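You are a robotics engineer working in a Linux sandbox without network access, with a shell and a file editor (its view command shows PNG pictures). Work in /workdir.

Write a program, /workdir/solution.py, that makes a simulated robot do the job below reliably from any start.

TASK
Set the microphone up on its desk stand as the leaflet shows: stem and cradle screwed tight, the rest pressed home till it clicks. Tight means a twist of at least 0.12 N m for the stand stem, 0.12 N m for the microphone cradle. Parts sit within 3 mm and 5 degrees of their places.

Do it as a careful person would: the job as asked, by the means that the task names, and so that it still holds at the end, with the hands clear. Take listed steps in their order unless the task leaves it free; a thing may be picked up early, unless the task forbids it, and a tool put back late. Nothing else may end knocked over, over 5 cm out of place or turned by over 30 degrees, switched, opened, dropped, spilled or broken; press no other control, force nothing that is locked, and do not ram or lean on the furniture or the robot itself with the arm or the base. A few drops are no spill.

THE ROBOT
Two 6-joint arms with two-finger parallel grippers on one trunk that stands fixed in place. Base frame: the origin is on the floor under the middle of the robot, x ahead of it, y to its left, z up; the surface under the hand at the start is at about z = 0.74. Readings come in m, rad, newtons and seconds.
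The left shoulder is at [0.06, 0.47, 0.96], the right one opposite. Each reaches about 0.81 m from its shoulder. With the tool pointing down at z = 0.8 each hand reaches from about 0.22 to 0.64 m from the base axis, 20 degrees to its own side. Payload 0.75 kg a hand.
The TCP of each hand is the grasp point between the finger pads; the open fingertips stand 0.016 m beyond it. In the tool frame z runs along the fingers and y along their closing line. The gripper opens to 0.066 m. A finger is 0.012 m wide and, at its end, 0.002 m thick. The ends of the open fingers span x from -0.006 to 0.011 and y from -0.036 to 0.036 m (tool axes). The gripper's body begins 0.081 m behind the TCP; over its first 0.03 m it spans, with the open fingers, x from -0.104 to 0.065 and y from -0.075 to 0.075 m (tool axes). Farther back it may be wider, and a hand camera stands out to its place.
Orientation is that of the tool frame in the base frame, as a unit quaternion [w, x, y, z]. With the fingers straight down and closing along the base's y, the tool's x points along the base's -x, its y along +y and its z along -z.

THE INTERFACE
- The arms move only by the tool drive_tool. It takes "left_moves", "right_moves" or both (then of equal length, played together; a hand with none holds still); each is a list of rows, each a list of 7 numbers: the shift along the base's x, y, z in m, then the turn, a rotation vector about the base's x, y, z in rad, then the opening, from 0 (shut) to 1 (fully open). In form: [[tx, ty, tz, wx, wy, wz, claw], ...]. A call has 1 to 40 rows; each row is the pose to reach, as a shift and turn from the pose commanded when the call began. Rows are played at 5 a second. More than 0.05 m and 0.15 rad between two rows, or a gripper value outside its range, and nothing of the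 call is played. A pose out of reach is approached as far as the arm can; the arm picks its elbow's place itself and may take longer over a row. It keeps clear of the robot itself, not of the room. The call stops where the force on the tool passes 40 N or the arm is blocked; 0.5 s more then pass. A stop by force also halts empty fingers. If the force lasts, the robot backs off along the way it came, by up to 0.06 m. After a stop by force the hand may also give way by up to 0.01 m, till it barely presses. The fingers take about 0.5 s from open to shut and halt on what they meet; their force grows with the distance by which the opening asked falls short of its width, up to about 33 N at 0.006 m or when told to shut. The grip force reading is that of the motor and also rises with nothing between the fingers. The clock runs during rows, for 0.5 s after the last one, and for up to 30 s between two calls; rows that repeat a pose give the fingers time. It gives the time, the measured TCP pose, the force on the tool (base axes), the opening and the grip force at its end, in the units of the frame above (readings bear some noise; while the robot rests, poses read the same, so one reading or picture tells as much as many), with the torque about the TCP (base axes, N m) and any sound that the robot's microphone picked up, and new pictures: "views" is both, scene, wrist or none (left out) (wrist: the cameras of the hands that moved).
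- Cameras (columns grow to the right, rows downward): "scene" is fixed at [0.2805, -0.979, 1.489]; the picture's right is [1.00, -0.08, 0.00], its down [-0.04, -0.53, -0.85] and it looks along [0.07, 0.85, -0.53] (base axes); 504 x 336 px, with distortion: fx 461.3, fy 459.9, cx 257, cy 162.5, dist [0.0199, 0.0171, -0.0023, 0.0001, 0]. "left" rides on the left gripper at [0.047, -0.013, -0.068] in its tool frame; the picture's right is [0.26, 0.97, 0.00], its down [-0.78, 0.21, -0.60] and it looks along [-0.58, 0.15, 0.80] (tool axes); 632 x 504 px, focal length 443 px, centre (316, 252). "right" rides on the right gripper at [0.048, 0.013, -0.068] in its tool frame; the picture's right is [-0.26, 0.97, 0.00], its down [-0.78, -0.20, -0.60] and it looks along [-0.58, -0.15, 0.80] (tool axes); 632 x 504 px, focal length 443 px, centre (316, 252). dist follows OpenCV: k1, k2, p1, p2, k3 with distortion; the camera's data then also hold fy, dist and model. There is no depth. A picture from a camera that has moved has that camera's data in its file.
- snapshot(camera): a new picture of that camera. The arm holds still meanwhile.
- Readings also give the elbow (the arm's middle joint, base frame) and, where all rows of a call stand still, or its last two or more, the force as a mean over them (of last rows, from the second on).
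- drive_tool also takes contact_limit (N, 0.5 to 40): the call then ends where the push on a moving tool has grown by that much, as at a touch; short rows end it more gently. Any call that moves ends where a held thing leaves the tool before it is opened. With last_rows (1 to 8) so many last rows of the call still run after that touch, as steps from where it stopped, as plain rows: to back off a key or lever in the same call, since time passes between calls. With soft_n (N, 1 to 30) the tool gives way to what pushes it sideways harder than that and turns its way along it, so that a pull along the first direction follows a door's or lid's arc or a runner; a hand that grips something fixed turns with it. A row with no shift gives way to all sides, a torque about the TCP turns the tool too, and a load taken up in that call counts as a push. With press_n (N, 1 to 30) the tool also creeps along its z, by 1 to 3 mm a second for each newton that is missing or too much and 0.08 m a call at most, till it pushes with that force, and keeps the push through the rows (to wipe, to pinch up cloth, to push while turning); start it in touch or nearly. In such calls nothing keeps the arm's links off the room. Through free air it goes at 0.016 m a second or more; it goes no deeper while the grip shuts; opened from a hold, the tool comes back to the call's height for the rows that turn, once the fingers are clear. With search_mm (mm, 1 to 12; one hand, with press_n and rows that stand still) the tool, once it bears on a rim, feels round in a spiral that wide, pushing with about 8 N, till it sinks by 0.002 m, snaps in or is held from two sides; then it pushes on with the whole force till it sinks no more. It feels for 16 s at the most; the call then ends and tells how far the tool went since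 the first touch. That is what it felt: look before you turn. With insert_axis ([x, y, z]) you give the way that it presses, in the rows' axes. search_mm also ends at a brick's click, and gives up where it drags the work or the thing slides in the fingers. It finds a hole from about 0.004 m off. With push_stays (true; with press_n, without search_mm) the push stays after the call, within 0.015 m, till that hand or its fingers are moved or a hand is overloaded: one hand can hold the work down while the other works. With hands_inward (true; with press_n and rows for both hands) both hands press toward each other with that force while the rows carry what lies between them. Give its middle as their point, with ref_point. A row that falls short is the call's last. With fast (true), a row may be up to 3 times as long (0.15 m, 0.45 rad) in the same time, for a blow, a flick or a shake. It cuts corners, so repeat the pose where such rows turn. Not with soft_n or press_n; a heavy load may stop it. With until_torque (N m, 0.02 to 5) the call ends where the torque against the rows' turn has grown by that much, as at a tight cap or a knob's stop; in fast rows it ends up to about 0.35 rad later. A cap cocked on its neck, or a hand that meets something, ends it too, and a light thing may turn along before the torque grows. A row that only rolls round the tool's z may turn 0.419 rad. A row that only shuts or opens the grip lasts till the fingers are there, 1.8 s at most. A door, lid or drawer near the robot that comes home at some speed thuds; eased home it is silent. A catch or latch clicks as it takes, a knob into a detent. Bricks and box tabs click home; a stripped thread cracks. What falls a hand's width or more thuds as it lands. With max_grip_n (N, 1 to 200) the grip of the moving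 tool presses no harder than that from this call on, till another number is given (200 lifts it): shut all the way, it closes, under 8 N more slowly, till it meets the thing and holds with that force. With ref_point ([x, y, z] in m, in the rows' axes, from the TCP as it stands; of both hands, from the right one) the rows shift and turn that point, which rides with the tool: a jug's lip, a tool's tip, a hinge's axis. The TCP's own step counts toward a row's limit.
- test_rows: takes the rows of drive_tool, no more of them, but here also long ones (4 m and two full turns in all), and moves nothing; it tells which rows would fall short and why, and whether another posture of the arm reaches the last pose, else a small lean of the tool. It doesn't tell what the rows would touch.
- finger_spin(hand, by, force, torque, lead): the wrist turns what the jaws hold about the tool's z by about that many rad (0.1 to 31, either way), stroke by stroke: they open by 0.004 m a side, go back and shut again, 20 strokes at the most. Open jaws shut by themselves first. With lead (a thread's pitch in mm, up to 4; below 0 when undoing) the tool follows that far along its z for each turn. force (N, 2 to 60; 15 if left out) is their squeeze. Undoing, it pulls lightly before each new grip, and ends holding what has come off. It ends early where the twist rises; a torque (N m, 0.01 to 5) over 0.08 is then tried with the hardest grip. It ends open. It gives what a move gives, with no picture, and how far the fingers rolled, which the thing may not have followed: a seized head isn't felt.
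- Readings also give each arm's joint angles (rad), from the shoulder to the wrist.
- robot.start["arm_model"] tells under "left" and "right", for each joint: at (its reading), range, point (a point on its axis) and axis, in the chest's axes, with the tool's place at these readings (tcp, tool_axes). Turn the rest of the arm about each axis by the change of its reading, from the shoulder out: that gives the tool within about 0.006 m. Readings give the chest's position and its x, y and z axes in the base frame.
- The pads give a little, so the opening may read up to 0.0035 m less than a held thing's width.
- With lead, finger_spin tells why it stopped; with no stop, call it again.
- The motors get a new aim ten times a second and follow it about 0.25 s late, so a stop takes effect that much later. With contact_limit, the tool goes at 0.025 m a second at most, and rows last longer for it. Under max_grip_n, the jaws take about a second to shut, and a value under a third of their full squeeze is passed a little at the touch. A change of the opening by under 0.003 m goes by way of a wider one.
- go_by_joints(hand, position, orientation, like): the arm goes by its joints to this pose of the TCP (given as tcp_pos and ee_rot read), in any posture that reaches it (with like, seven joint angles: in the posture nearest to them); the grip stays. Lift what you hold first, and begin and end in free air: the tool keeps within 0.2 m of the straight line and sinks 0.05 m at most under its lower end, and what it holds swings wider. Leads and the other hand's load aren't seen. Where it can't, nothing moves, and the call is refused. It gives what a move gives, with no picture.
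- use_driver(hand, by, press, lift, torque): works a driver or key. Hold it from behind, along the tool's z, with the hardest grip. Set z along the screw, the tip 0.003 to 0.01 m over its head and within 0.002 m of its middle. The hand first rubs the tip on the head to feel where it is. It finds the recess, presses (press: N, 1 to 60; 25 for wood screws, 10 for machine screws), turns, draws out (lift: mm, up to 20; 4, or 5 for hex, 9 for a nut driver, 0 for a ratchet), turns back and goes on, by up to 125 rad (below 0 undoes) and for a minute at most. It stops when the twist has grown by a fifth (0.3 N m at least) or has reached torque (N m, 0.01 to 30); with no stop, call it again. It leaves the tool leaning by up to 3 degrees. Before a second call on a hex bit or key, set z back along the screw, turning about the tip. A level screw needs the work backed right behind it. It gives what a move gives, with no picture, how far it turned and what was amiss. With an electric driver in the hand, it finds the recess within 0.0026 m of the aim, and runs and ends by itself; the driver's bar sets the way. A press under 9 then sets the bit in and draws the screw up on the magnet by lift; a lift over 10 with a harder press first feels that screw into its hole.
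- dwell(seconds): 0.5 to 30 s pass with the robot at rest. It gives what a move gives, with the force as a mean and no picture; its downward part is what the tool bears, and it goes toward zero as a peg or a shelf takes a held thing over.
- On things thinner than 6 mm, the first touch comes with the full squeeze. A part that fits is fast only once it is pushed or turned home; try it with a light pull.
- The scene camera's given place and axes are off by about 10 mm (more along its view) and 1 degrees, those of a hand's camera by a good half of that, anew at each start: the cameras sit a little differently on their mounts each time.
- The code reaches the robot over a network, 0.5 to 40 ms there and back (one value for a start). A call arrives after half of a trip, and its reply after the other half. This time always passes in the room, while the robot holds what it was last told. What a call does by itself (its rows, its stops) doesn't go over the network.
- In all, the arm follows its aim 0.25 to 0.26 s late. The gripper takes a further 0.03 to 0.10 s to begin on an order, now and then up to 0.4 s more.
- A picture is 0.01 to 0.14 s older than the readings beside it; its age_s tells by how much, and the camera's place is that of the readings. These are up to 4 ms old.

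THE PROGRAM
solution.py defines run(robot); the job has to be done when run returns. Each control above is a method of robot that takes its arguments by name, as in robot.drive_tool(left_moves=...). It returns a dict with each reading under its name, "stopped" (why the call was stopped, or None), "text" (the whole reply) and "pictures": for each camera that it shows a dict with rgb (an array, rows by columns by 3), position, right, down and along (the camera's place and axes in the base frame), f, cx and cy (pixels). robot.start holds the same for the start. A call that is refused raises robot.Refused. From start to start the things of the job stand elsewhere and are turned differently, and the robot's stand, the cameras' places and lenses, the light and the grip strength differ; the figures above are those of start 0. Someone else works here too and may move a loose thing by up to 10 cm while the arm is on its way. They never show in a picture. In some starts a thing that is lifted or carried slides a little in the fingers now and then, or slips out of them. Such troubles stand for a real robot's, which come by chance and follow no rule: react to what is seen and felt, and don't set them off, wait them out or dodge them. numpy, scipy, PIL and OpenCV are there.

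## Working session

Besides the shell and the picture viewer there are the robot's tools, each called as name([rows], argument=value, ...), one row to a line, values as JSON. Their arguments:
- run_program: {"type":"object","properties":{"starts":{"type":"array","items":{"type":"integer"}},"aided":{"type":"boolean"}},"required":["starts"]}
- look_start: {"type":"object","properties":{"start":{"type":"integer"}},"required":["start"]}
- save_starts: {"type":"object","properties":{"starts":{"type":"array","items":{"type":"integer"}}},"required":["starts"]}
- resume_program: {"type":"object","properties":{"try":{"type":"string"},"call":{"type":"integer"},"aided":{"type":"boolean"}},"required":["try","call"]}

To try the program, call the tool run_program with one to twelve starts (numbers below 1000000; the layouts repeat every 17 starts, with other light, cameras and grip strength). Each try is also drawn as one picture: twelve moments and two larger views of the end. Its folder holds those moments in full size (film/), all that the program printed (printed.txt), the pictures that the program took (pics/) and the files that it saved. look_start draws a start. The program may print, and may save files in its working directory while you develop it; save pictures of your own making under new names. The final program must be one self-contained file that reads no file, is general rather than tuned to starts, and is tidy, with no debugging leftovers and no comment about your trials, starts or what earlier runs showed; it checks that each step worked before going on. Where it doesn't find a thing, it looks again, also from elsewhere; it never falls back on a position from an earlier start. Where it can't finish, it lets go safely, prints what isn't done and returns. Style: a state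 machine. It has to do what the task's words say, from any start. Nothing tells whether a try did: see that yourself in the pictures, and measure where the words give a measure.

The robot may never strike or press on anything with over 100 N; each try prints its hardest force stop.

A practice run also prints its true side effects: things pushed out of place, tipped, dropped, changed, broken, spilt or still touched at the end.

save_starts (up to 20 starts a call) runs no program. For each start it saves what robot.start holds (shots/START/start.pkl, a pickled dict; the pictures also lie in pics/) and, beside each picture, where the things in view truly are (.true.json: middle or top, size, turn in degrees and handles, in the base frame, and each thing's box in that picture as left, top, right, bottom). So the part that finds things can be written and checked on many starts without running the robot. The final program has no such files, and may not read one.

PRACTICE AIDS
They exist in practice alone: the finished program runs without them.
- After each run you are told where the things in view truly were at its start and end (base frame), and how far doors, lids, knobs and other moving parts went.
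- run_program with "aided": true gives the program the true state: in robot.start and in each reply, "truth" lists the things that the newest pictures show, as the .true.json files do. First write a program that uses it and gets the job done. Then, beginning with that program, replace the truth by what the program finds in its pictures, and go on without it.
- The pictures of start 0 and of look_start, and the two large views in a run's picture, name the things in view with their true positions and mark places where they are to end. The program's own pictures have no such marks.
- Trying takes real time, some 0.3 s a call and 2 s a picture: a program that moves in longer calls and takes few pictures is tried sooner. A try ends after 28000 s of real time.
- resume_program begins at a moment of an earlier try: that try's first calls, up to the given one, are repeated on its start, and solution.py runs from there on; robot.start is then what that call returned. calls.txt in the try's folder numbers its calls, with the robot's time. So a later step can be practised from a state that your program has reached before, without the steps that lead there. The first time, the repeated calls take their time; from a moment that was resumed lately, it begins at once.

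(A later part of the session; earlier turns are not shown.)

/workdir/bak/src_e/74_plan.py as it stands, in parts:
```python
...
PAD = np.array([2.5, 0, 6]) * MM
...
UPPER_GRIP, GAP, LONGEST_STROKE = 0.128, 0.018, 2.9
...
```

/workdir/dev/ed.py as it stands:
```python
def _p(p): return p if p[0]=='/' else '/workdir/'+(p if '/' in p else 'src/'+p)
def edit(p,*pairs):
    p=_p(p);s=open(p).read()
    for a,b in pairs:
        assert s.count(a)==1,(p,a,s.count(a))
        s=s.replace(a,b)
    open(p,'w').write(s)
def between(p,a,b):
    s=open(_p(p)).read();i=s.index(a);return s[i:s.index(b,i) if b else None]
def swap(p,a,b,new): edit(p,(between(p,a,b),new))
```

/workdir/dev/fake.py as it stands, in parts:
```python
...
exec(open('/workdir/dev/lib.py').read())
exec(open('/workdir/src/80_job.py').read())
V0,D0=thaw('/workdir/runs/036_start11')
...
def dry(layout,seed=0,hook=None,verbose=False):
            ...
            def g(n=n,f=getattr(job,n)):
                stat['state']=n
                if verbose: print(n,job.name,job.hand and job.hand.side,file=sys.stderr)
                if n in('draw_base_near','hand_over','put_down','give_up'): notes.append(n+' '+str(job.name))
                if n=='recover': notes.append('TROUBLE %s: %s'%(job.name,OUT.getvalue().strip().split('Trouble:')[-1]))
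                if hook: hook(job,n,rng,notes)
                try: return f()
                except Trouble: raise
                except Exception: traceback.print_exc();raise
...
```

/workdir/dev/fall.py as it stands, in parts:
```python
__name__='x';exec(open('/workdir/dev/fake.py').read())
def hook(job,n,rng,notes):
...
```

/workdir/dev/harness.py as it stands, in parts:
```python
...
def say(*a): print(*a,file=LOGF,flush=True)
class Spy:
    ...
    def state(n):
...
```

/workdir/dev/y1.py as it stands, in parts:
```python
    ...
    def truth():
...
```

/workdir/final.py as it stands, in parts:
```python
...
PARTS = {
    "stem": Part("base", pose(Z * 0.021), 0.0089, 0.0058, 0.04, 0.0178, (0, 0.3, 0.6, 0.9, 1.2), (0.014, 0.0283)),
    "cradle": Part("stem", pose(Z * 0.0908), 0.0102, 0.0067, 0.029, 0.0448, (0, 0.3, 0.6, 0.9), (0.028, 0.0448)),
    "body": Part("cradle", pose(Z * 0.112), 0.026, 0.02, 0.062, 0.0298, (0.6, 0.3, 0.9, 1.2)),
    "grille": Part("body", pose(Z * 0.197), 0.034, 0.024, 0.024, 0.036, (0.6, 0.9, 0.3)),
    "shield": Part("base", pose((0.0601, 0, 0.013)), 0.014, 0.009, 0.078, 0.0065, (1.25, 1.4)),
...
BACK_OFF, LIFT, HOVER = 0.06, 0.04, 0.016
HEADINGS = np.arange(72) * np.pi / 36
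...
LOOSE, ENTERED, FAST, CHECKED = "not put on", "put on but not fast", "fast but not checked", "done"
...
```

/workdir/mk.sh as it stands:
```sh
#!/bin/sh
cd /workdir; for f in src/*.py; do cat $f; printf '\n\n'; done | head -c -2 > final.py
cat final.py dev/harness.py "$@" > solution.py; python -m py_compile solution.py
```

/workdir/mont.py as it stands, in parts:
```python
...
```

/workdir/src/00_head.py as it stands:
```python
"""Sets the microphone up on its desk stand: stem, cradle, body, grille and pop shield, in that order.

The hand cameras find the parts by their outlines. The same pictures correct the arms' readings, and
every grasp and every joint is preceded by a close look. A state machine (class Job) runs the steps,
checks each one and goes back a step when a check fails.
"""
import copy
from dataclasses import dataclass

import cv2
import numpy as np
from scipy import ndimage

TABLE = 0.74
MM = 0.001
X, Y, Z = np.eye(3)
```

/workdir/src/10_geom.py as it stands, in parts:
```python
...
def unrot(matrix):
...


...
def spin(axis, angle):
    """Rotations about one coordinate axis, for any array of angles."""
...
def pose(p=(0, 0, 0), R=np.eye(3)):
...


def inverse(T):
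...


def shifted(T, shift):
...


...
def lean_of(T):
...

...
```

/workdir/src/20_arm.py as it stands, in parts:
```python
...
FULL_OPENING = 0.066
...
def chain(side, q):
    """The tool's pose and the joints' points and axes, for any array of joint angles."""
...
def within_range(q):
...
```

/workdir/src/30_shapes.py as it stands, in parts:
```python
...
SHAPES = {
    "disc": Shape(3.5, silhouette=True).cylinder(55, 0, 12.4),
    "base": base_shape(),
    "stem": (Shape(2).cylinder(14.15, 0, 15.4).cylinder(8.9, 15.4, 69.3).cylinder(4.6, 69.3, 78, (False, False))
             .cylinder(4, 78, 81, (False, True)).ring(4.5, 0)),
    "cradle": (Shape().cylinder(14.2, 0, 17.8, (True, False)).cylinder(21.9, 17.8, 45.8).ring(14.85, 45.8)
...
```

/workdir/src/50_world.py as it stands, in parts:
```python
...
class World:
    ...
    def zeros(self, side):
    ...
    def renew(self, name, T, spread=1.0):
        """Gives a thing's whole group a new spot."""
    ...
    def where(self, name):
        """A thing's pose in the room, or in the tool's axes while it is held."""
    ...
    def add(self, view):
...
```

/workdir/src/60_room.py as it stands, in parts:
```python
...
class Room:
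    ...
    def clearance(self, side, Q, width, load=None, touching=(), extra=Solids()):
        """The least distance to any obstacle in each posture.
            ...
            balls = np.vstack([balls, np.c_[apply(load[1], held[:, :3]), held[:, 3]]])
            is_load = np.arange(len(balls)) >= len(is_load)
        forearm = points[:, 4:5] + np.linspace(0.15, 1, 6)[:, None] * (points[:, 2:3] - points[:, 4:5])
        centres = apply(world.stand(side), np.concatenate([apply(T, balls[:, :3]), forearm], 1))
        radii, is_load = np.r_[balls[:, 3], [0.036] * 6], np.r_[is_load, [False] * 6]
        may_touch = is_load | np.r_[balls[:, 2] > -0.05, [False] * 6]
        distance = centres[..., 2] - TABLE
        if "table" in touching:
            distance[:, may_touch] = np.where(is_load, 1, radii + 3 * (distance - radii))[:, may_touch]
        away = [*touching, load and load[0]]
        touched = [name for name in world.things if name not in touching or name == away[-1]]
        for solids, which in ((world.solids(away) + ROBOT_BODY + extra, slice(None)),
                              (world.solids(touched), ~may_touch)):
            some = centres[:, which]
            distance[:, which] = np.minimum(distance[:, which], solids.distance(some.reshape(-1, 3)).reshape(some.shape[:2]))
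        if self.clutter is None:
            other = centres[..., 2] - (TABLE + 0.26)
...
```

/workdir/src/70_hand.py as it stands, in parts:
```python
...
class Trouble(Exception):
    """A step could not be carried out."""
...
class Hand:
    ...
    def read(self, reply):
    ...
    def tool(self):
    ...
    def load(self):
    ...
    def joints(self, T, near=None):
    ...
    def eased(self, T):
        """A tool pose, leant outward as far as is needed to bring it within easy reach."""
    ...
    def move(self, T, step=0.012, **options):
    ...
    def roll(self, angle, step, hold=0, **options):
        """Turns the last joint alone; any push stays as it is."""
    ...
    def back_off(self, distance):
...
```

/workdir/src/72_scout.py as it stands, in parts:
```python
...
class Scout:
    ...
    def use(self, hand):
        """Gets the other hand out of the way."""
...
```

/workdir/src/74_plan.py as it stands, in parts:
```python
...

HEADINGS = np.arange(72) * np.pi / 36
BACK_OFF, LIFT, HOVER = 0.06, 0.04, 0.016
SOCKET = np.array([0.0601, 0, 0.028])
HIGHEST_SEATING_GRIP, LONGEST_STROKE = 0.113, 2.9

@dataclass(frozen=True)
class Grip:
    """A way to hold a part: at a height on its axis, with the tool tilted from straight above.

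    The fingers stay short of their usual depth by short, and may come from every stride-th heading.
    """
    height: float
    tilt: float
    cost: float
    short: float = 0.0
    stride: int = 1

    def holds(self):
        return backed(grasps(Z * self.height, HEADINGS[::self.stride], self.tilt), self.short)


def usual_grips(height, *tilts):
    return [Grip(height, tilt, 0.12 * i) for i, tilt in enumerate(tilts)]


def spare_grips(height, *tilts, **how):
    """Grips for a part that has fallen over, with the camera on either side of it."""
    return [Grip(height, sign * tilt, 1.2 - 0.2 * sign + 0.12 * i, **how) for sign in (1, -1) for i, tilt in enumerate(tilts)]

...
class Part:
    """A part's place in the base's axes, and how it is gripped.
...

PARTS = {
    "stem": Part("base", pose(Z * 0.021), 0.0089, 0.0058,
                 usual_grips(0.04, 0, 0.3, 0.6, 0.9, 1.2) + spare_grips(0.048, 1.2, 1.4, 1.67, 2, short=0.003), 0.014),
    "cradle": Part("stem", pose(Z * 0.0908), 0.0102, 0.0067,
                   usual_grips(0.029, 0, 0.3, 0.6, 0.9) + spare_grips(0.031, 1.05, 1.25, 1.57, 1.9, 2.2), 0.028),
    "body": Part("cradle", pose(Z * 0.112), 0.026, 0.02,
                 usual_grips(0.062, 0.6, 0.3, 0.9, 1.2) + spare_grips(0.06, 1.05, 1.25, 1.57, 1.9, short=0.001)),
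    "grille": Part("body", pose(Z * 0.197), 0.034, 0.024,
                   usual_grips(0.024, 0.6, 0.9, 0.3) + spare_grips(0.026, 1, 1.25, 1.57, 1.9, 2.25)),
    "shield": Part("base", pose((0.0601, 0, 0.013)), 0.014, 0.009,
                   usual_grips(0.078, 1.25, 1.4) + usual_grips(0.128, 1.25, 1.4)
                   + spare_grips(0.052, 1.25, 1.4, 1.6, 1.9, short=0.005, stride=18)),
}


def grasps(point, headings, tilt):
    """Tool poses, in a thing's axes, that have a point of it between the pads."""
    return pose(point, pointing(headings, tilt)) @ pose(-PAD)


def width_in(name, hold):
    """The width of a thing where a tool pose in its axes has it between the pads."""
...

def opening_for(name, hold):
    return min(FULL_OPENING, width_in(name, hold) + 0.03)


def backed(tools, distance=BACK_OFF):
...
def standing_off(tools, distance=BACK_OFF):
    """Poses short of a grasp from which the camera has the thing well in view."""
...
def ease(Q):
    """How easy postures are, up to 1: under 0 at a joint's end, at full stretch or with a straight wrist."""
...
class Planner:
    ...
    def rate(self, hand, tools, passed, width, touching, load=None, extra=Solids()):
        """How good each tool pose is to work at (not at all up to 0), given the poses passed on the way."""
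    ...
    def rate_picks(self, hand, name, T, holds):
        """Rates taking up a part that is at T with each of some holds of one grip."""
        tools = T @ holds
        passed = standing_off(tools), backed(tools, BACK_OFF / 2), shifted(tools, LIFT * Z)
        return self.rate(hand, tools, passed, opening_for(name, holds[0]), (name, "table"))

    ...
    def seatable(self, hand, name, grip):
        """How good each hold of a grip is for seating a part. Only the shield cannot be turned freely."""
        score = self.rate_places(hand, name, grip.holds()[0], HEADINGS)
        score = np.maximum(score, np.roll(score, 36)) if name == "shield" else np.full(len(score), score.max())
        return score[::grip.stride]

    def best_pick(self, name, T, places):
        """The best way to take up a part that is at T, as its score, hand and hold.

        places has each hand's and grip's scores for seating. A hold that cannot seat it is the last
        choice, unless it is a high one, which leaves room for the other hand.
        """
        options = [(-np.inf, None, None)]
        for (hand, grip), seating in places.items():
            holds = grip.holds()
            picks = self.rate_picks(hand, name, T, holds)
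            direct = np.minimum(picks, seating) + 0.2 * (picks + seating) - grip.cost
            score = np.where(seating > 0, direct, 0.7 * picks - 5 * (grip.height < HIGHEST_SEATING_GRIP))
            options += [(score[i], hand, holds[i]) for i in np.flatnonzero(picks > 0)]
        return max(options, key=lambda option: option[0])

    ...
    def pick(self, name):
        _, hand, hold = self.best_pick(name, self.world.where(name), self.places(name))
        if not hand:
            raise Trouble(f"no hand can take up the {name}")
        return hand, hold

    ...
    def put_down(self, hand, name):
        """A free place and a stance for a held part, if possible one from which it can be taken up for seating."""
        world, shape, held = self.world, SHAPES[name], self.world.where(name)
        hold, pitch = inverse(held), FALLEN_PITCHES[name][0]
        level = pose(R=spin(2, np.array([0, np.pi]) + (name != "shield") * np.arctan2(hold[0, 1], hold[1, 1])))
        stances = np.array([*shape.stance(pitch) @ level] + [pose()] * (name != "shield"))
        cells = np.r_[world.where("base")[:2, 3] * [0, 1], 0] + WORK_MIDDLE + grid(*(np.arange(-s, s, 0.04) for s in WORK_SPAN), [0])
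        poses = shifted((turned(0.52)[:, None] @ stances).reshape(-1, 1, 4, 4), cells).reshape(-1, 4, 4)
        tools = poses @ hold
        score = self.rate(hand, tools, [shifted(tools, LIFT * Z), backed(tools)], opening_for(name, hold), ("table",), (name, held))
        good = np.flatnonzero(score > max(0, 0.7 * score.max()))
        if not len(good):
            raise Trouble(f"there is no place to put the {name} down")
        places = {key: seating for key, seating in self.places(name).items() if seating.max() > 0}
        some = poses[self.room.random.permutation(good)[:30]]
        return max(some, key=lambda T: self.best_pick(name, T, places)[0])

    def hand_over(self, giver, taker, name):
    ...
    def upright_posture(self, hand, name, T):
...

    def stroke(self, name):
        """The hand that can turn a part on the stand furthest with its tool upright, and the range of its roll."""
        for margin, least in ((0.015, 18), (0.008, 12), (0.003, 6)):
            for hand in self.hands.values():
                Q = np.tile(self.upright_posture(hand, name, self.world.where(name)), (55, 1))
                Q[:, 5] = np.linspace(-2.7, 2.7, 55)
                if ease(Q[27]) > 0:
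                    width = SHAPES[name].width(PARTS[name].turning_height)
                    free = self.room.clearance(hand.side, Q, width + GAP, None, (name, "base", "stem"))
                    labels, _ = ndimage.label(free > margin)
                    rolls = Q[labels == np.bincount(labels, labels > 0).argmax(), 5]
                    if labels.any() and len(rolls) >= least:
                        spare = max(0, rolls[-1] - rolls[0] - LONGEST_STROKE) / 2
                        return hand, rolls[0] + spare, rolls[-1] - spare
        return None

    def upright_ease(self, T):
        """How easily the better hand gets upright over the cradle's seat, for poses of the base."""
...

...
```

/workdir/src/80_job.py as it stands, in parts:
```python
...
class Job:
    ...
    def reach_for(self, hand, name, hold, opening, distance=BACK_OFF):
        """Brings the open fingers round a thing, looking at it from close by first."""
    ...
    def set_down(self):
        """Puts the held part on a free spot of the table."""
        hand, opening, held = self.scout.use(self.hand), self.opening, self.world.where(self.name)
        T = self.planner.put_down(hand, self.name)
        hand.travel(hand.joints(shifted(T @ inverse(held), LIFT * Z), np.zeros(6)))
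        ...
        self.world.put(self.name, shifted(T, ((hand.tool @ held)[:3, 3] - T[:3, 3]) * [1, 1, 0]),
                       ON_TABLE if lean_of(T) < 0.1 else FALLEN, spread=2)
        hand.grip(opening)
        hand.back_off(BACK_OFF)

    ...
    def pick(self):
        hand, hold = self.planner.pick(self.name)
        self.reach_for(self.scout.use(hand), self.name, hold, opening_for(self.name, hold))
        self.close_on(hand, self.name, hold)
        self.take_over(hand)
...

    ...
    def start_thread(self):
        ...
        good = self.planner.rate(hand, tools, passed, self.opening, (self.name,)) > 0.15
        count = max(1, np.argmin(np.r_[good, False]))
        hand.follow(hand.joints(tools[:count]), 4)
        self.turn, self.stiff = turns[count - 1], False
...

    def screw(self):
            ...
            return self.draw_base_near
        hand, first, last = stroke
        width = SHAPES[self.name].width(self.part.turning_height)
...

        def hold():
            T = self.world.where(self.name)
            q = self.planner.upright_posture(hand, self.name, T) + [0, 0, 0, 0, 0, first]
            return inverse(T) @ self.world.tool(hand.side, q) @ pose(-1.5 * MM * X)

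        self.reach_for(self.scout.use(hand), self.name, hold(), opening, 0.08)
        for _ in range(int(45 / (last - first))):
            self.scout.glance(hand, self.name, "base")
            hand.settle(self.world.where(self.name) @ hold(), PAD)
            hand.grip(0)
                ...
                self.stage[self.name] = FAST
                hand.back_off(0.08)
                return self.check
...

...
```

```bash
cd /workdir && export OMP_NUM_THREADS=1 OPENBLAS_NUM_THREADS=1 && cat > dev/why.py <<'EOF'
import sys;sys.argv=['',"[]","[0]"];exec(open('/workdir/dev/fall.py').read())
for L in (12,14,16,5,9,13,15):
    import io,contextlib
    with contextlib.redirect_stdout(io.StringIO()): job=dry(L,0,hook)
    name=job.name;w=job.world;T=w.where(name);print(L,name,T[:3,3].round(2),'axis',T[:3,2].round(2),'base',w.where('base')[:2,3].round(2))
    for h in job.hands.values():
        for tag,opening,shorts in(('usual',.03,0),('narrow',.014,0),('narrow+short',.014,.004)):
            g=PARTS[name].grips[-1];tl=np.r_[np.arange(.7,2.5,.1),-np.arange(.7,2.5,.1)]
            holds=np.vstack([backed(grasps(Z*g.height,HEADINGS if name!='shield' else np.r_[HEADINGS[:5],HEADINGS[-4:],HEADINGS[32:41]],t),g.short+shorts) for t in tl]);tools=T@holds
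            Q=h.joints(tools,np.zeros(6));e=ease(Q);ok=e>0;wd=min(.066,width_in(name,holds[0])+opening)
            f=job.room.clearance(h.side,Q[ok],wd,None,(name,'table'));r=job.planner.rate(h,tools,[standing_off(tools),backed(tools,.03),shifted(tools,LIFT*Z)],wd,(name,'table'))
            print('   ',h.side,tag,'ik',ok.sum(),'free %.0f'%(f.max(initial=-1)*1e3),'rate %.2f'%r.max(),'t %.1f'%tl[r.argmax()//(len(holds)//len(tl))])
EOF
python dev/why.py
```

```text
12 cradle [0.54 0.02 0.76] axis [0.69 0.72 0.  ] base [0.44 0.03]
    right usual ik 0 free -1000 rate -9.00 t 0.7
    right narrow ik 0 free -1000 rate -9.00 t 0.7
    right narrow+short ik 11 free 7 rate 0.22 t 2.4
    left usual ik 231 free -3 rate -9.00 t 0.7
    left narrow ik 231 free 2 rate 0.18 t -1.9
    left narrow+short ik 249 free 11 rate 0.37 t -1.8
14 grille [0.64 0.03 0.76] axis [-0.92 -0.4   0.  ] base [0.49 0.08]
    right usual ik 0 free -1000 rate -9.00 t 0.7
    right narrow ik 0 free -1000 rate -9.00 t 0.7
    right narrow+short ik 0 free -1000 rate -9.00 t 0.7
    left usual ik 0 free -1000 rate -9.00 t 0.7
    left narrow ik 0 free -1000 rate -9.00 t 0.7
    left narrow+short ik 17 free -17 rate -9.00 t 0.7
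16 body [ 0.62 -0.04  0.75] axis [ 0.16 -0.99  0.  ] base [ 0.43 -0.03]
    right usual ik 144 free -17 rate -9.00 t 0.7
    right narrow ik 144 free -7 rate -9.00 t 0.7
    right narrow+short ik 161 free 3 rate 0.19 t 1.2
    left usual ik 0 free -1000 rate -9.00 t 0.7
    left narrow ik 0 free -1000 rate -9.00 t 0.7
    left narrow+short ik 0 free -1000 rate -9.00 t 0.7
5 shield [ 0.61 -0.14  0.75] axis [-0.65  0.76 -0.02] base [ 0.44 -0.12]
    right usual ik 22 free -8 rate -9.00 t 0.7
    right narrow ik 22 free -1 rate -9.00 t 0.7
    right narrow+short ik 26 free 9 rate 0.41 t -1.6
    left usual ik 0 free -1000 rate -9.00 t 0.7
    left narrow ik 0 free -1000 rate -9.00 t 0.7
    left narrow+short ik 0 free -1000 rate -9.00 t 0.7
9 shield [ 0.56 -0.11  0.75] axis [-0.01  1.   -0.02] base [ 0.49 -0.12]
    right usual ik 49 free -12 rate -9.00 t 0.7
    right narrow ik 49 free -11 rate -9.00 t 0.7
    right narrow+short ik 50 free -9 rate -9.00 t 0.7
    left usual ik 0 free -1000 rate -9.00 t 0.7
    left narrow ik 0 free -1000 rate -9.00 t 0.7
    left narrow+short ik 0 free -1000 rate -9.00 t 0.7
13 stem [ 0.55 -0.19  0.76] axis [-0.26  0.96 -0.1 ] base [0.44 0.03]
    right usual ik 496 free 7 rate 0.44 t -2.4
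    right narrow ik 496 free 10 rate 0.64 t -2.3
    right narrow+short ik 503 free 15 rate 0.96 t -2.3
    left usual ik 0 free -1000 rate -9.00 t 0.7
    left narrow ik 0 free -1000 rate -9.00 t 0.7
    left narrow+short ik 0 free -1000 rate -9.00 t 0.7
15 shield [0.62 0.23 0.75] axis [-0.56 -0.83 -0.02] base [ 0.46 -0.05]
    right usual ik 0 free -1000 rate -9.00 t 0.7
    right narrow ik 0 free -1000 rate -9.00 t 0.7
    right narrow+short ik 0 free -1000 rate -9.00 t 0.7
    left usual ik 75 free 4 rate 0.17 t 1.4
    left narrow ik 75 free 6 rate 0.19 t -1.6
    left narrow+short ik 80 free 19 rate 0.67 t -1.6
```

```bash
cd /workdir && export OMP_NUM_THREADS=1 OPENBLAS_NUM_THREADS=1 && cat > /tmp/e7.py <<'EOF'
exec(open('/workdir/dev/ed.py').read())
f='74_plan.py'
swap(f,"@dataclass(frozen=True)\nclass Grip","@dataclass(frozen=True)\nclass Part",'''@dataclass(frozen=True)
class Grip:
    """A way to hold a part: at a height on its axis, the tool tilted from straight above and short of its full depth."""
    height: float
    tilt: float
    cost: float
    short: float = 0.0

    def holds(self):
        return backed(grasps(Z * self.height, HEADINGS, self.tilt), self.short)


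def usual_grips(height, *tilts):
    return [Grip(height, tilt, 0.12 * i) for i, tilt in enumerate(tilts)]


def spare_grips(height, short):
    """Grips for a part that has fallen over, with the camera on either side of it."""
    return [Grip(height, sign * tilt, 0.4 + 0.6 * tilt - 0.2 * sign, short)
            for sign in (1, -1) for tilt in (0.9, 1.05, 1.25, 1.4, 1.57, 1.75, 1.9, 2.1, 2.3)]


''')
swap(f,"PARTS = {","def grasps(",'''PARTS = {
    "stem": Part("base", pose(Z * 0.021), 0.0089, 0.0058,
                 usual_grips(0.04, 0, 0.3, 0.6, 0.9, 1.2) + spare_grips(0.046, 0.003), 0.014),
    "cradle": Part("stem", pose(Z * 0.0908), 0.0102, 0.0067,
                   usual_grips(0.029, 0, 0.3, 0.6, 0.9) + spare_grips(0.027, 0.002), 0.028),
    "body": Part("cradle", pose(Z * 0.112), 0.026, 0.02, usual_grips(0.062, 0.6, 0.3, 0.9, 1.2) + spare_grips(0.06, 0.002)),
    "grille": Part("body", pose(Z * 0.197), 0.034, 0.024, usual_grips(0.024, 0.6, 0.9, 0.3) + spare_grips(0.026, 0.002)),
    "shield": Part("base", pose((0.0601, 0, 0.013)), 0.014, 0.009,
                   usual_grips(0.078, 1.25, 1.4) + usual_grips(0.128, 1.25, 1.4) + spare_grips(0.051, 0.006)),
}


''')
edit(f,('''def opening_for(name, hold):
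    return min(FULL_OPENING, width_in(name, hold) + 0.03)
''','''def opening_for(name, hold, fallen=False):
    return min(FULL_OPENING, width_in(name, hold) + (GAP if fallen else 0.03))
'''),
("opening_for(name, holds[0]), (name, \"table\"))","opening_for(name, holds[0], lean_of(T) > 0.5), (name, \"table\"))"),
("""        score = np.maximum(score, np.roll(score, 36)) if name == "shield" else np.full(len(score), score.max())
        return score[::grip.stride]
""","""        return np.maximum(score, np.roll(score, 36)) if name == "shield" else np.full(len(score), score.max())
"""),
("opening_for(name, hold), (\"table\",)","opening_for(name, hold, True), (\"table\",)"),
("""        places = {key: seating for key, seating in self.places(name).items() if seating.max() > 0}
        some = poses[self.room.random.permutation(good)[:30]]
        return max(some, key=lambda T: self.best_pick(name, T, places)[0])
""","""        seatable = functools.cache(self.seatable)
        ways = [(taker, grip) for taker, grip in self.ways(name) if seatable(taker, name, grip).max() > 0]
        some = poses[self.room.random.permutation(good)[:30]]
        return max(some, key=lambda T: self.best_pick(name, T, ways, seatable)[0])
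"""))
swap(f,"    def best_pick(self","        if not hand:",'''    def ways(self, name):
        return [(hand, grip) for hand in self.hands.values() for grip in PARTS[name].grips]

    def best_pick(self, name, T, ways, seatable):
        """The best of some ways to take up a part that is at T, as its score, hand and hold.

        A hold that cannot seat the part is the last choice, unless it leaves room below for the other hand.
        """
        options = [(-np.inf, None, None)]
        for hand, grip in ways:
            holds = grip.holds()
            picks = self.rate_picks(hand, name, T, holds)
            if picks.max() > 0:
                places = seatable(hand, name, grip)
                direct = np.minimum(picks, places) + 0.2 * (picks + places) - grip.cost
                score = np.where(places > 0, direct, 0.7 * picks - 5 * (grip.height < HIGHEST_SEATING_GRIP))
                options += [(score[i], hand, holds[i]) for i in np.flatnonzero(picks > 0)]
        return max(options, key=lambda option: option[0])

    def pick(self, name):
        _, hand, hold = self.best_pick(name, self.world.where(name), self.ways(name), self.seatable)
''')
edit('00_head.py',("import copy\n","import copy\nimport functools\n"))
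edit('60_room.py',("radii + 3 * (distance - radii))","radii + 0.005 + 2 * (distance - radii))"))
edit('80_job.py',("""        self.reach_for(self.scout.use(hand), self.name, hold, opening_for(self.name, hold))
""","""        opening = opening_for(self.name, hold, lean_of(self.world.where(self.name)) > 0.5)
        self.reach_for(self.scout.use(hand), self.name, hold, opening)
"""),
("""        hand, opening, held = self.scout.use(self.hand), self.opening, self.world.where(self.name)
""","""        hand, held = self.scout.use(self.hand), self.world.where(self.name)
"""),
("""spread=2)
        hand.grip(opening)
""","""spread=2)
        hand.grip(opening_for(self.name, inverse(held), True))
"""))
EOF
python /tmp/e7.py; (python dev/fall.py 'range(0,17,2)' '[0]' > /tmp/f0.txt 2>&1 & python dev/fall.py 'range(1,17,2)' '[0]' > /tmp/f1.txt 2>&1; wait); cat /tmp/f0.txt /tmp/f1.txt | sed -e "s/\[ *-\?0\.[0-9 .-]*\]//g" | cut -c1-300
```

```text
0 0 FAIL 543s cpu 10s free 6 at press body ['g', 'press', 'lower'] |stem 1.7 ; |cradle 3.1 ; put_down cradle; |body 1.6 ; |grille 1.6 ; |shield 1.6 ; TROUBLE shield:  no hand can take up the shield
2 0 OK 570s cpu 17s free 5 at start_thread cradle ['run', 'g', 'start_thread'] |stem 1.7 ; |cradle 1.6 ; |body 1.6 ; |grille 3.1 ; put_down grille; |shield 1.6 ; hand_over shield
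4 0 FAIL 534s cpu 13s free 6 at press body ['g', 'press', 'lower'] |stem 1.7 ; |cradle 3.1 ; put_down cradle; RANGE start_thread cradle ; |body 1.6 ; |grille 3.1 ; put_down grille; |shield 1.6 ; TROUBLE shield:  no hand can take up the shield
6 0 OK 587s cpu 11s free 6 at press body ['g', 'press', 'lower'] draw_base_near stem; |stem 1.7 ; |cradle 3.1 ; put_down cradle; |body 1.6 ; |grille 1.6 ; |shield 1.6 ; hand_over shield
8 0 FAIL 533s cpu 8s free 2 at screw stem ['screw', 'reach_for', 'move'] |stem 1.7 ; |cradle 3.1 ; put_down cradle; |body 1.6 ; |grille 1.6 ; |shield 1.6 ; TROUBLE shield:  no hand can take up the shield
10 0 OK 547s cpu 13s free 5 at pick stem ['reach_for', 'settle', 'move'] |stem 1.7 ; |cradle 1.6 ; put_down cradle; |body 1.6 ; |grille 1.6 ; |shield 1.6 ; hand_over shield; put_down shield
12 0 OK 533s cpu 9s free 3 at pick body ['g', 'pick', 'move'] |stem 1.7 ; |cradle 1.6 ; |body 1.6 ; |grille 1.6 ; |shield 1.6 ; hand_over shield
14 0 FAIL 453s cpu 5s free 6 at press body ['g', 'press', 'lower'] |stem 1.7 ; |cradle 1.6 ; |body 1.6 ; |grille 1.6 ; TROUBLE grille:  no hand can take up the grille
16 0 FAIL 413s cpu 4s free 4 at pick stem ['reach_for', 'settle', 'move'] draw_base_near stem; |stem 1.7 ; |cradle 1.6 ; |body 1.6 ; TROUBLE body:  no hand can take up the body
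1 0 OK 548s cpu 11s free 1 at screw stem ['screw', 'reach_for', 'move'] |stem 1.7 ; |cradle 1.6 ; |body 1.6 ; |grille 3.1 ; put_down grille; |shield 1.6 ; hand_over shield
3 0 OK 537s cpu 6s free 2 at pick stem ['reach_for', 'settle', 'move'] draw_base_near stem; |stem 1.7 ; |cradle 1.6 ; |body 1.6 ; |grille 1.6 ; |shield 1.6 ; hand_over shield
5 0 OK 547s cpu 10s free 2 at pick stem ['reach_for', 'settle', 'move'] |stem 1.7 ; |cradle 1.6 ; |body 1.6 ; |grille 1.6 ; |shield 1.6 ; hand_over shield; put_down shield
7 0 OK 590s cpu 15s free 2 at pick stem ['reach_for', 'settle', 'move'] draw_base_near stem; |stem 1.7 ; |cradle 1.6 ; put_down cradle; |body 1.6 ; |grille 1.6 ; |shield 1.6 ; hand_over shield
9 0 FAIL 557s cpu 9s free 5 at screw stem ['screw', 'reach_for', 'move'] |stem 1.7 ; |cradle 1.6 ; |body 1.6 ; |grille 1.6 ; put_down grille; |shield 1.6 ; TROUBLE shield:  no hand can take up the shield
11 0 OK 527s cpu 8s free 6 at press body ['g', 'press', 'lower'] |stem 1.7 ; |cradle 1.6 ; |body 1.6 ; |grille 1.6 ; |shield 1.6 ; hand_over shield
13 0 FAIL 409s cpu 3s free 5 at pick stem ['reach_for', 'settle', 'move'] |stem 1.7 ; |cradle 1.6 ; |body 1.6 ; TROUBLE body:  no hand can take up the body
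15 0 OK 574s cpu 12s free 3 at start_thread stem ['let_go', 'back_off', 'move'] draw_base_near stem; |stem 1.7 ; |cradle 1.6 ; put_down cradle; |body 1.6 ; |grille 1.6 ; |shield 1.6 ; hand_over shield
```

```bash
cd /workdir && export OMP_NUM_THREADS=1 OPENBLAS_NUM_THREADS=1 && cat > /tmp/e8.py <<'EOF'
exec(open('/workdir/dev/ed.py').read())
f='74_plan.py'
swap(f,"    def stroke(self","    def upright_ease(",'''    def roll_room(self, hand, name):
        """For each of the ROLLS, the room that an upright hand has at a part on the stand and on its way there."""
        Q = self.upright_posture(hand, name, self.world.where(name)) + np.outer(ROLLS, np.eye(6)[5])
        if ease(Q).max() <= 0:
            return np.zeros(len(Q))
        T, width = self.world.tool(hand.side, Q), SHAPES[name].width(PARTS[name].turning_height) + GAP
        above = [hand.joints(tools, Q) for tools in (backed(T, HIGH_BACK_OFF / 2), backed(T, HIGH_BACK_OFF), standing_off(T, HIGH_BACK_OFF))]
        return np.min([np.where(within_range(P), self.room.clearance(hand.side, P, width, None, (name, "base", "stem")), 1)
                       for P in (Q, *above)], 0)

    def stroke(self, name):
        """A hand that can turn a part on the stand far with its tool upright, and the range of its roll, or None."""
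        rooms = {hand: self.roll_room(hand, name) for hand in self.hands.values()}
        for margin, least in ((0.015, 18), (0.008, 12), (0.003, 6)):
            for hand, free in rooms.items():
                labels, _ = ndimage.label(free > margin)
                rolls = ROLLS[labels == np.bincount(labels, labels > 0).argmax()]
                if labels.any() and len(rolls) >= least:
                    spare = max(0, rolls[-1] - rolls[0] - LONGEST_STROKE) / 2
                    return hand, rolls[0] + spare, rolls[-1] - spare
        return None

''')
edit(f,("HEADINGS = np.arange(72) * np.pi / 36\nBACK_OFF, LIFT, HOVER = 0.06, 0.04, 0.016","HEADINGS, ROLLS = np.arange(72) * np.pi / 36, np.linspace(-2.7, 2.7, 55)\nBACK_OFF, HIGH_BACK_OFF, LIFT, HOVER = 0.06, 0.08, 0.04, 0.016"))
edit('80_job.py',("hold(), opening, 0.08)","hold(), opening, HIGH_BACK_OFF)"),("hand.back_off(0.08)","hand.back_off(HIGH_BACK_OFF)"),
("""        count = max(1, np.argmin(np.r_[good, False]))
""","""        count = max(1, np.argmin(np.r_[good & within_range(hand.joints(tools)), False]))
"""))
edit('/workdir/dev/fake.py',("                if hook: hook","                if n=='screw': notes.append('stroke %s'%((s:=job.planner.stroke(job.name)) and '%s %.1f'%(s[0].side[0],s[2]-s[1])))\n                if hook: hook"))
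EOF
python /tmp/e8.py; (python dev/fake.py 'range(0,17,2)' '[0,1]' > /tmp/f0.txt 2>&1 & python dev/fake.py 'range(1,17,2)' '[0,1]' > /tmp/f1.txt 2>&1; wait); cat /tmp/f0.txt /tmp/f1.txt | sed -e "s/hand_over shield/HO/; s/draw_base_near/DBN/; s/stroke //g; s/'//g; s/moved //g; s/cpu [0-9]*s//"| cut -c1-220
```

```text
0 0 OK 530s  free 6 at press body [g, press, lower] l 2.9; HO
2 0 OK 491s  free 6 at press body [g, press, lower] l 2.9; HO
4 0 OK 506s  free 6 at press body [g, press, lower] r 2.9; HO
6 0 OK 540s  free 6 at press body [g, press, lower] DBN stem; r 2.9; HO
8 0 OK 513s  free 6 at press body [g, press, lower] l 2.9; RANGE pick grille [ 0.7   0.96  1.17 -2.02 -0.33  1.8 ]; HO
10 0 OK 494s  free 6 at press body [g, press, lower] r 2.9
12 0 OK 518s  free 6 at press body [g, press, lower] l 2.9; HO
14 0 OK 515s  free 5 at pick grille [g, pick, move] l 2.9; HO
16 0 OK 537s  free 5 at start_thread stem [let_go, back_off, move] DBN stem; r 2.4; r 2.7; HO
0 1 OK 529s  free 6 at press body [g, press, lower] grille [0.52 0.1 ]; cradle [ 0.38 -0.21]; l 2.9; HO
2 1 OK 536s  free 4 at pick stem [reach_for, settle, move] stem [0.6  0.09]; base [0.5  0.03]; DBN stem; l 2.6; l 2.9; HO
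4 1 OK 505s  free 6 at press body [g, press, lower] grille [0.4  0.03]; cradle [ 0.34 -0.19]; r 2.9; HO
6 1 OK 542s  free 6 at press body [g, press, lower] grille [ 0.37 -0.13]; stem [0.58 0.23]; DBN stem; r 2.9; HO
8 1 FAIL 420s  free 6 at press body [g, press, lower] grille [0.62 0.01]; l 2.9; TROUBLE grille:  no hand can take up the grille
10 1 OK 479s  free 6 at press body [g, press, lower] stem [ 0.6  -0.01]; grille [0.3  0.02]; r 2.9
12 1 OK 500s  free 6 at press body [g, press, lower] base [ 0.44 -0.04]; grille [0.36 0.19]; r 2.9; HO
14 1 OK 518s  free 5 at pick grille [g, pick, move] base [0.45 0.06]; body [ 0.63 -0.06]; l 2.9; HO
16 1 OK 527s  free 6 at press body [g, press, lower] holder [0.57 0.12]; grille [0.46 0.25]; DBN stem; r 2.9; HO
1 0 OK 484s  free 6 at press body [g, press, lower] l 2.9; HO
3 0 OK 535s  free 6 at press body [g, press, lower] DBN stem; r 2.4; HO
5 0 OK 500s  free 6 at press body [g, press, lower] r 2.6
7 0 OK 529s  free 4 at start_thread cradle [let_go, back_off, move] DBN stem; r 2.9; HO
9 0 OK 679s  free 3 at start_thread cradle [run, g, start_thread] r 0.7; r 1.4; HO
11 0 OK 491s  free 6 at press body [g, press, lower] r 2.5; r 2.9
13 0 OK 542s  free 6 at press body [g, press, lower] l 2.5; l 2.9; HO
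15 0 OK 536s  free 6 at press body [g, press, lower] DBN stem; r 2.9; HO
1 1 OK 485s  free 6 at press body [g, press, lower] holder [0.63 0.04]; grille [0.48 0.25]; l 2.9; HO
3 1 OK 508s  free 6 at press body [g, press, lower] holder [0.62 0.11]; stem [ 0.51 -0.28]; DBN stem; r 2.9; HO
5 1 OK 476s  free 6 at press body [g, press, lower] holder [ 0.63 -0.  ]; cradle [ 0.53 -0.21]; r 2.9
7 1 OK 530s  free 6 at press body [g, press, lower] base [ 0.48 -0.01]; cradle [0.5  0.17]; DBN stem; r 2.9; HO
9 1 OK 678s  free 1 at start_thread stem [let_go, back_off, move] cradle [ 0.37 -0.21]; stem [ 0.34 -0.02]; r 0.7; r 1.4; HO
11 1 OK 530s  free 3 at start_thread stem [let_go, back_off, move] stem [ 0.26 -0.23]; base [ 0.35 -0.04]; r 2.6; HO
13 1 OK 512s  free 6 at press body [g, press, lower] holder [0.54 0.23]; base [0.34 0.02]; r 2.9; HO
15 1 OK 535s  free 6 at press body [g, press, lower] body [ 0.28 -0.22]; cradle [ 0.6 -0.2]; DBN stem; r 2.9; HO
```

```bash
cd /workdir && export OMP_NUM_THREADS=1 OPENBLAS_NUM_THREADS=1 && cat > /tmp/e9.py <<'EOF'
exec(open('/workdir/dev/ed.py').read())
f='74_plan.py'
swap(f,"    def roll_room(self","    def upright_ease(",'''    def roll_room(self, hand, name):
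        """For each of the ROLLS, the room that an upright hand has at a part on the stand, and on its way there."""
        Q = self.upright_posture(hand, name, self.world.where(name)) + np.outer(ROLLS, np.eye(6)[5])
        if ease(Q).max() <= 0:
            return np.zeros((2, len(Q)))
        T, width = self.world.tool(hand.side, Q), SHAPES[name].width(PARTS[name].turning_height) + GAP
        passed = T, backed(T, HIGH_BACK_OFF / 2), backed(T, HIGH_BACK_OFF), standing_off(T, HIGH_BACK_OFF)
        free = [np.where(within_range(P), self.room.clearance(hand.side, P, width, None, (name, "base", "stem")), 1)
                for P in hand.joints(np.array(passed), Q)]
        return free[0], np.min(free, 0)

    def stroke(self, name):
        """A hand that can turn a part on the stand far with its tool upright, or None.

        With it come the first and the last roll of a stroke, and the roll at which to come and go.
        """
        rooms = {hand: self.roll_room(hand, name) for hand in self.hands.values()}
        for margin, least in ((0.015, 18), (0.008, 12), (0.003, 6)):
            for hand, (free, overhead) in rooms.items():
                labels, _ = ndimage.label(free > margin)
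                span = labels == np.bincount(labels, labels > 0).argmax()
                if labels.any() and span.sum() >= least and overhead[span].max() > margin:
                    rolls = ROLLS[span]
                    spare = max(0, rolls[-1] - rolls[0] - LONGEST_STROKE) / 2
                    way_in = np.minimum(overhead[span], 0.03) - 0.002 * np.abs(rolls - rolls[0] - spare)
                    return hand, rolls[0] + spare, rolls[-1] - spare, rolls[way_in.argmax()]
        return None

''')
edit(f,('''(name, "base", "stem")), 1)
                for P in hand.joints(np.array(passed), Q)]
        return free[0], np.min(free, 0)''','''(name, "base", "stem")), 1)
                for P in hand.joints(np.array(passed), Q)]
        return free[0], np.min(free, 0)'''))
edit('80_job.py',("hand, first, last = stroke","hand, first, last, way_in = stroke"),
("        def hold():","        def hold(roll):"),("[0, 0, 0, 0, 0, first]","[0, 0, 0, 0, 0, roll]"),
("self.name, hold(), opening, HIGH_BACK_OFF)\n        for _ in range(int(45 / (last - first))):\n","self.name, hold(way_in), opening, HIGH_BACK_OFF)\n        for _ in range(int(45 / (last - first))):\n            hand.roll(first - hand.q[5], 0.3)\n"),
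("@ hold(), PAD)","@ hold(first), PAD)"),
("""                hand.back_off(HIGH_BACK_OFF)
                return self.check
            hand.roll(first - hand.q[5], 0.3)
""","""                hand.roll(way_in - hand.q[5], 0.3)
                hand.back_off(HIGH_BACK_OFF)
                return self.check
"""))
EOF
python /tmp/e9.py; (python dev/fake.py '[1,9,8]' > /tmp/f0.txt 2>&1 & python dev/fake.py '[3,5,16]' > /tmp/f1.txt 2>&1; wait); cat /tmp/f0.txt /tmp/f1.txt | sed -e "s/hand_over shield/HO/; s/draw_base_near/DBN/; s/stroke //g; s/'//g; s/moved //g; s/cpu [0-9]*s//"| cut -c1-220
cat > dev/why2.py <<'EOF'
import sys;sys.argv=['',"[]","[0]"];exec(open('/workdir/dev/fall.py').read())
import io,contextlib
for L,s,hk in ((8,1,None),(14,0,hook),(16,0,hook),(13,0,hook),(0,0,hook),(4,0,hook),(8,0,hook),(9,0,hook)):
    with contextlib.redirect_stdout(io.StringIO()): job=dry(L,s,hk)
    name=job.name;w=job.world
    if not name: continue
    T=w.where(name);B=w.where('base');print(L,name,T[:3,3].round(2),'axis',T[:3,2].round(2),'base',B[:2,3].round(2),end=' ')
    for d in ([-.04,0],[0,.04],[0,-.04],[-.03,.03],[-.03,-.03],[-.2,0]):
        w.renew('base',shifted(B,d+[0]));print('%.2f'%job.planner.best_pick(name,T,job.planner.ways(name),lambda *a:np.ones(72))[0],end=' ')
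    print()
EOF
python dev/why2.py
```

```text
1 0 OK 497s  free 6 at press body [g, press, lower] l 2.9; HO
9 0 OK 552s  free 3 at start_thread cradle [run, g, start_thread] r 2.9; r 1.4; HO
8 0 OK 518s  free 6 at press body [g, press, lower] l 2.9; RANGE pick grille [ 0.7   0.96  1.17 -2.02 -0.33  1.8 ]; HO
3 0 OK 530s  free 6 at press body [g, press, lower] DBN stem; r 2.9; r 2.4; HO
5 0 OK 493s  free 6 at press body [g, press, lower] r 2.9; r 2.6
16 0 OK 526s  free 5 at start_thread stem [let_go, back_off, move] DBN stem; r 2.7; HO
8 grille [0.62 0.01 0.74] axis [0. 0. 1.] base [0.44 0.03] -inf -inf -inf -inf -inf -inf 
14 grille [0.64 0.03 0.76] axis [-0.92 -0.4   0.  ] base [0.49 0.08] -inf -inf -inf -inf -inf -inf 
16 body [ 0.62 -0.04  0.75] axis [ 0.16 -0.99  0.  ] base [ 0.43 -0.03] -inf -inf -inf -inf -inf -inf 
13 body [ 0.59 -0.07  0.75] axis [ 0.83 -0.55  0.  ] base [0.44 0.03] -inf -inf -inf -inf -inf -inf 
0 shield [ 0.52 -0.    0.75] axis [-0.1   0.99 -0.02] base [0.44 0.03] 0.26 -inf 0.26 0.04 0.26 0.26 
4 shield [ 0.52 -0.03  0.75] axis [ 0.59  0.8  -0.02] base [ 0.44 -0.12] -inf -inf -inf -inf -inf -inf 
8 shield [0.66 0.04 0.75] axis [-0.41  0.91 -0.02] base [0.44 0.03] -inf -inf -inf -inf -inf -inf 
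9 shield [ 0.56 -0.11  0.75] axis [-0.01  1.   -0.02] base [ 0.49 -0.12] -1.02 -inf -inf -1.05 -inf -0.89 
```

```bash
cd /workdir && export OMP_NUM_THREADS=1 OPENBLAS_NUM_THREADS=1 && cat > dev/why3.py <<'EOF'
import sys;sys.argv=['',"[]","[0]"];exec(open('/workdir/dev/fall.py').read())
import io,contextlib
with contextlib.redirect_stdout(io.StringIO()): job=dry(8,1)
name=job.name;w=job.world;T=w.where(name);print(name,T[:3,3],w.x[:36].any())
for h in job.hands.values():
    for t in (.6,.75,.9,1.,1.1):
        for z in (.024,.034):
            holds=grasps(Z*z,HEADINGS,t);tools=T@holds;Q=h.joints(tools,np.zeros(6));e=ease(Q);ok=e>0
            f=job.room.clearance(h.side,Q[ok],.066,None,(name,'table'))
            print(h.side,t,z,'ik',np.isfinite(Q).all(1).sum(),ok.sum(),'ease %.2f'%e.max(),'free %.0f'%(f.max(initial=-1)*1e3),'rate %.2f'%job.planner.rate_picks(h,name,T,holds).max(),Q[e.argmax()].round(2))
EOF
python dev/why3.py
```

```text
grille [0.6153 0.0079 0.74  ] False
right 0.6 0.024 ik 0 0 ease -1.00 free -1000 rate -9.00 [0.56  nan  nan  nan  nan  nan]
right 0.6 0.034 ik 0 0 ease -1.00 free -1000 rate -9.00 [0.56  nan  nan  nan  nan  nan]
right 0.75 0.024 ik 8 0 ease -0.55 free -1000 rate -9.00 [ 0.71  1.27  0.56  0.04  0.56 -0.05]
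right 0.75 0.034 ik 8 0 ease -0.46 free -1000 rate -9.00 [ 0.71  1.25  0.57  0.03  0.57 -0.05]
right 0.9 0.024 ik 13 0 ease -0.21 free -1000 rate -9.00 [ 0.7   1.18  0.82  0.09  0.24 -0.11]
right 0.9 0.034 ik 13 0 ease -0.12 free -1000 rate -9.00 [ 0.7   1.16  0.83  0.09  0.25 -0.1 ]
right 1.0 0.024 ik 14 0 ease -0.15 free -1000 rate -9.00 [ 0.73  1.17  0.91 -0.84  0.1   0.88]
right 1.0 0.034 ik 14 0 ease -0.07 free -1000 rate -9.00 [ 0.68  1.15  0.92  0.97  0.15 -1.05]
right 1.1 0.024 ik 15 0 ease -0.14 free -1000 rate -9.00 [ 0.7   1.17  0.98 -0.24 -0.11  0.23]
right 1.1 0.034 ik 15 0 ease -0.07 free -1000 rate -9.00 [ 0.67  1.15  0.99 -0.99 -0.16  0.92]
left 0.6 0.024 ik 0 0 ease -1.00 free -1000 rate -9.00 [-0.71   nan   nan   nan   nan   nan]
left 0.6 0.034 ik 0 0 ease -1.00 free -1000 rate -9.00 [-0.71   nan   nan   nan   nan   nan]
left 0.75 0.024 ik 12 0 ease -0.26 free -1000 rate -9.00 [-0.7   1.19  0.71  0.06  0.49 -0.08]
left 0.75 0.034 ik 12 0 ease -0.17 free -1000 rate -9.00 [-0.7   1.17  0.72  0.05  0.5  -0.08]
left 0.9 0.024 ik 15 0 ease -0.02 free -1000 rate -9.00 [-0.7   1.13  0.92  0.16  0.19 -0.18]
left 0.9 0.034 ik 15 4 ease 0.07 free -8 rate -9.00 [-0.7   1.11  0.93  0.15  0.2  -0.17]
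left 1.0 0.024 ik 16 0 ease -0.01 free -1000 rate -9.00 [-0.65  1.13  0.99 -1.38  0.16  1.48]
left 1.0 0.034 ik 16 3 ease 0.05 free -11 rate -9.00 [-0.76  1.12  0.98  1.31  0.23 -1.45]
left 1.1 0.024 ik 16 2 ease 0.00 free -14 rate -9.00 [-0.7   1.13  1.06 -0.24 -0.16  0.22]
left 1.1 0.034 ik 17 5 ease 0.08 free -13 rate -9.00 [-0.73  1.11  1.07 -0.83 -0.19  0.75]
```

```bash
cd /workdir && export OMP_NUM_THREADS=1 OPENBLAS_NUM_THREADS=1 && grep -n -A12 "pick grille" runs/040_start0/log.txt | cut -c1-150; python - <<'EOF'
import pickle,numpy as np
s=pickle.load(open('/workdir/shots/0/start.pkl','rb'))
for j in s['arm_model']['left']['joints']: print(j['range'],end=' ')
print()
for run in ('040_start0','040_start1','040_start4','040_start5'):
    d=pickle.load(open('/workdir/runs/%s/state.pkl'%run,'rb'));last={}
    for i,(n,k,r) in enumerate(d['log']):
        for t in r.get('truth') or []:
            if t['name'] in('mesh grille','microphone cradle'):
                c=np.array(t['centre'])
                if t['name'] in last and np.abs(c-last[t['name']]).max()>.02: print(run,i,t['name'],last[t['name']],c,t.get('tilt'),'%.3f'%np.linalg.norm((c-last[t['name']])[:2]))
                last[t['name']]=c
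EOF
```

```text
24:== 96 t177 pick grille left
25-  v36 c100 l grille None
26-== 100 t188 recover grille left
27-== 104 t195 pick shield left
28-  v37 c109 l shield q0.47/156 d[ 1.1  0.5 -0. ][ 0.1 -0.1  0.5]
29-  v38 c112 l shield q0.36/90 d[-0.6 -1.4  0.6][-0.1  0.  -1. ]
30-     grip w0.0054
31-  v39 c117 l shield q0.57/38 d[-0.1  0.   0.5][ 0.  -0.1  0. ]Traceback (most recent call last):
  File "<stdin>", line 3, in <module>
KeyError: 'joints'
```

```bash
cd /workdir && export OMP_NUM_THREADS=1 OPENBLAS_NUM_THREADS=1 && python - <<'EOF'
import pickle,numpy as np
s=pickle.load(open('/workdir/shots/0/start.pkl','rb'))
m=s['arm_model']['right'];print({k:v for k,v in m.items() if k=='range'} or str(m)[:900])
for run in ('040_start0','040_start1','040_start4','040_start5'):
    d=pickle.load(open('/workdir/runs/%s/state.pkl'%run,'rb'));last={}
    for i,(n,k,r) in enumerate(d['log']):
        for t in r.get('truth') or []:
            if t['name'] in('mesh grille','microphone cradle'):
                c=np.array(t['centre'])
                if t['name'] in last and np.abs(c-last[t['name']]).max()>.02: print(run,i,t['name'],last[t['name']],c,t.get('tilt'),'%.3f'%np.linalg.norm((c-last[t['name']])[:2]))
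                last[t['name']]=c
EOF
python mont.py /tmp/a.jpg 2 1 1 runs/040_start0/ov/036.jpg 2>&1 | tail -1; ls runs/040_start0/pics | tail -22 | tr '\n' ' '
```

```text
{'range': [[-3.05433, 3.05433], [-1.81514, 1.22173], [0.0, 0.0], [0.03491, 3.10669], [-3.05433, 3.05433], [-1.8326, 2.19911], [-3.05433, 3.05433]]}
040_start0 61 microphone cradle [ 0.312 -0.147  0.763] [ 0.312 -0.147  0.802] 0 0.000
040_start0 64 microphone cradle [ 0.311 -0.146  0.801] [ 0.38  -0.128  0.762] 90 0.071
040_start0 98 mesh grille [0.54  0.062 0.766] [ 0.574 -0.012  0.766] 0 0.081
040_start0 118 mesh grille [ 0.574 -0.012  0.766] [ 0.642 -0.022  0.771] 48 0.069
040_start1 54 microphone cradle [0.286 0.028 0.763] [0.287 0.087 0.763] 0 0.059
040_start1 92 mesh grille [0.528 0.167 0.767] [0.526 0.168 0.803] 0 0.002
040_start1 94 mesh grille [0.526 0.168 0.803] [0.527 0.168 0.922] 15 0.001
040_start1 95 mesh grille [0.527 0.168 0.922] [0.406 0.238 0.759] 90 0.140
040_start1 96 mesh grille [0.406 0.238 0.759] [0.192 0.49  0.758] 91 0.331
040_start4 56 microphone cradle [ 0.308 -0.127  0.763] [ 0.308 -0.067  0.763] 0 0.060
040_start4 93 mesh grille [ 0.395 -0.02   0.766] [ 0.394 -0.022  0.802] 1 0.002
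040_start4 95 mesh grille [ 0.394 -0.022  0.802] [ 0.396 -0.021  0.925] 16 0.002
040_start4 96 mesh grille [ 0.396 -0.021  0.925] [0.479 0.011 0.766] 180 0.089
040_start5 55 microphone cradle [ 0.575 -0.226  0.763] [ 0.594 -0.316  0.763] 0 0.092
040_start5 91 mesh grille [ 0.301 -0.227  0.766] [ 0.3   -0.228  0.805] 0 0.001
040_start5 94 mesh grille [ 0.3   -0.228  0.804] [ 0.272 -0.194  0.759] 90 0.044
114_left.json 114_left.png 117_left.json 117_left.png 118_scene.json 118_scene.png 123_left.json 123_left.png 133_left.json 133_left.png 136_left.json 136_left.png 142_left.json 142_left.png 149_left.json 149_left.png 151_left.json 151_left.png 153_left.json 153_left.png 154_scene.json 154_scene.png 
```

```bash
cd /workdir && export OMP_NUM_THREADS=1 OPENBLAS_NUM_THREADS=1 && cat > dev/z6.py <<'EOF'
DROP=('stem','cradle','body','grille','shield')
def MAIN(job,spy):
    w=job.world;done=set();pick=job.pick;rng=np.random.default_rng(int(abs(job.hands['left'].q[0])*1e4))
    h=job.hands['left'];s0=chain('left',h.q)[0]
    for q2 in (1.17,1.19,1.205,1.215):
        T=chain('left',np.array([-.7,q2,.9,0,.3,0]))[0]
        r=spy.r.test_rows(left_moves=[[*map(float,T[:3,3]-s0[:3,3]),*map(float,unrot(T[:3,:3]@s0[:3,:3].T)),1]]);say('q2',q2,r['text'][:150])
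    def pick2():
        nxt=pick();hand=job.hand
        if job.name in DROP and job.name not in done and job.stage[job.name]==LOOSE:
            done.add(job.name);T=hand.tool
            if job.name!='shield':
                hand.move(hand.eased(pose(T[:3,3]+.01*Z,T[:3,:3]@spin(1,rng.uniform(.3,.45))@spin(0,rng.uniform(-.2,.2)))))
            hand.grip(min(.066,hand.width+.008));hand.grip(0);spy.snapshot(camera='scene');t=spy.truth[job.name];say('  DROPPED',job.name,t['centre'],t.get('tilt'),hand.width)
            raise Trouble('dropped on purpose')
        return nxt
    job.pick=pick2;job.run()
EOF
./mk.sh dev/z6.py
```

```text
(no output)
```

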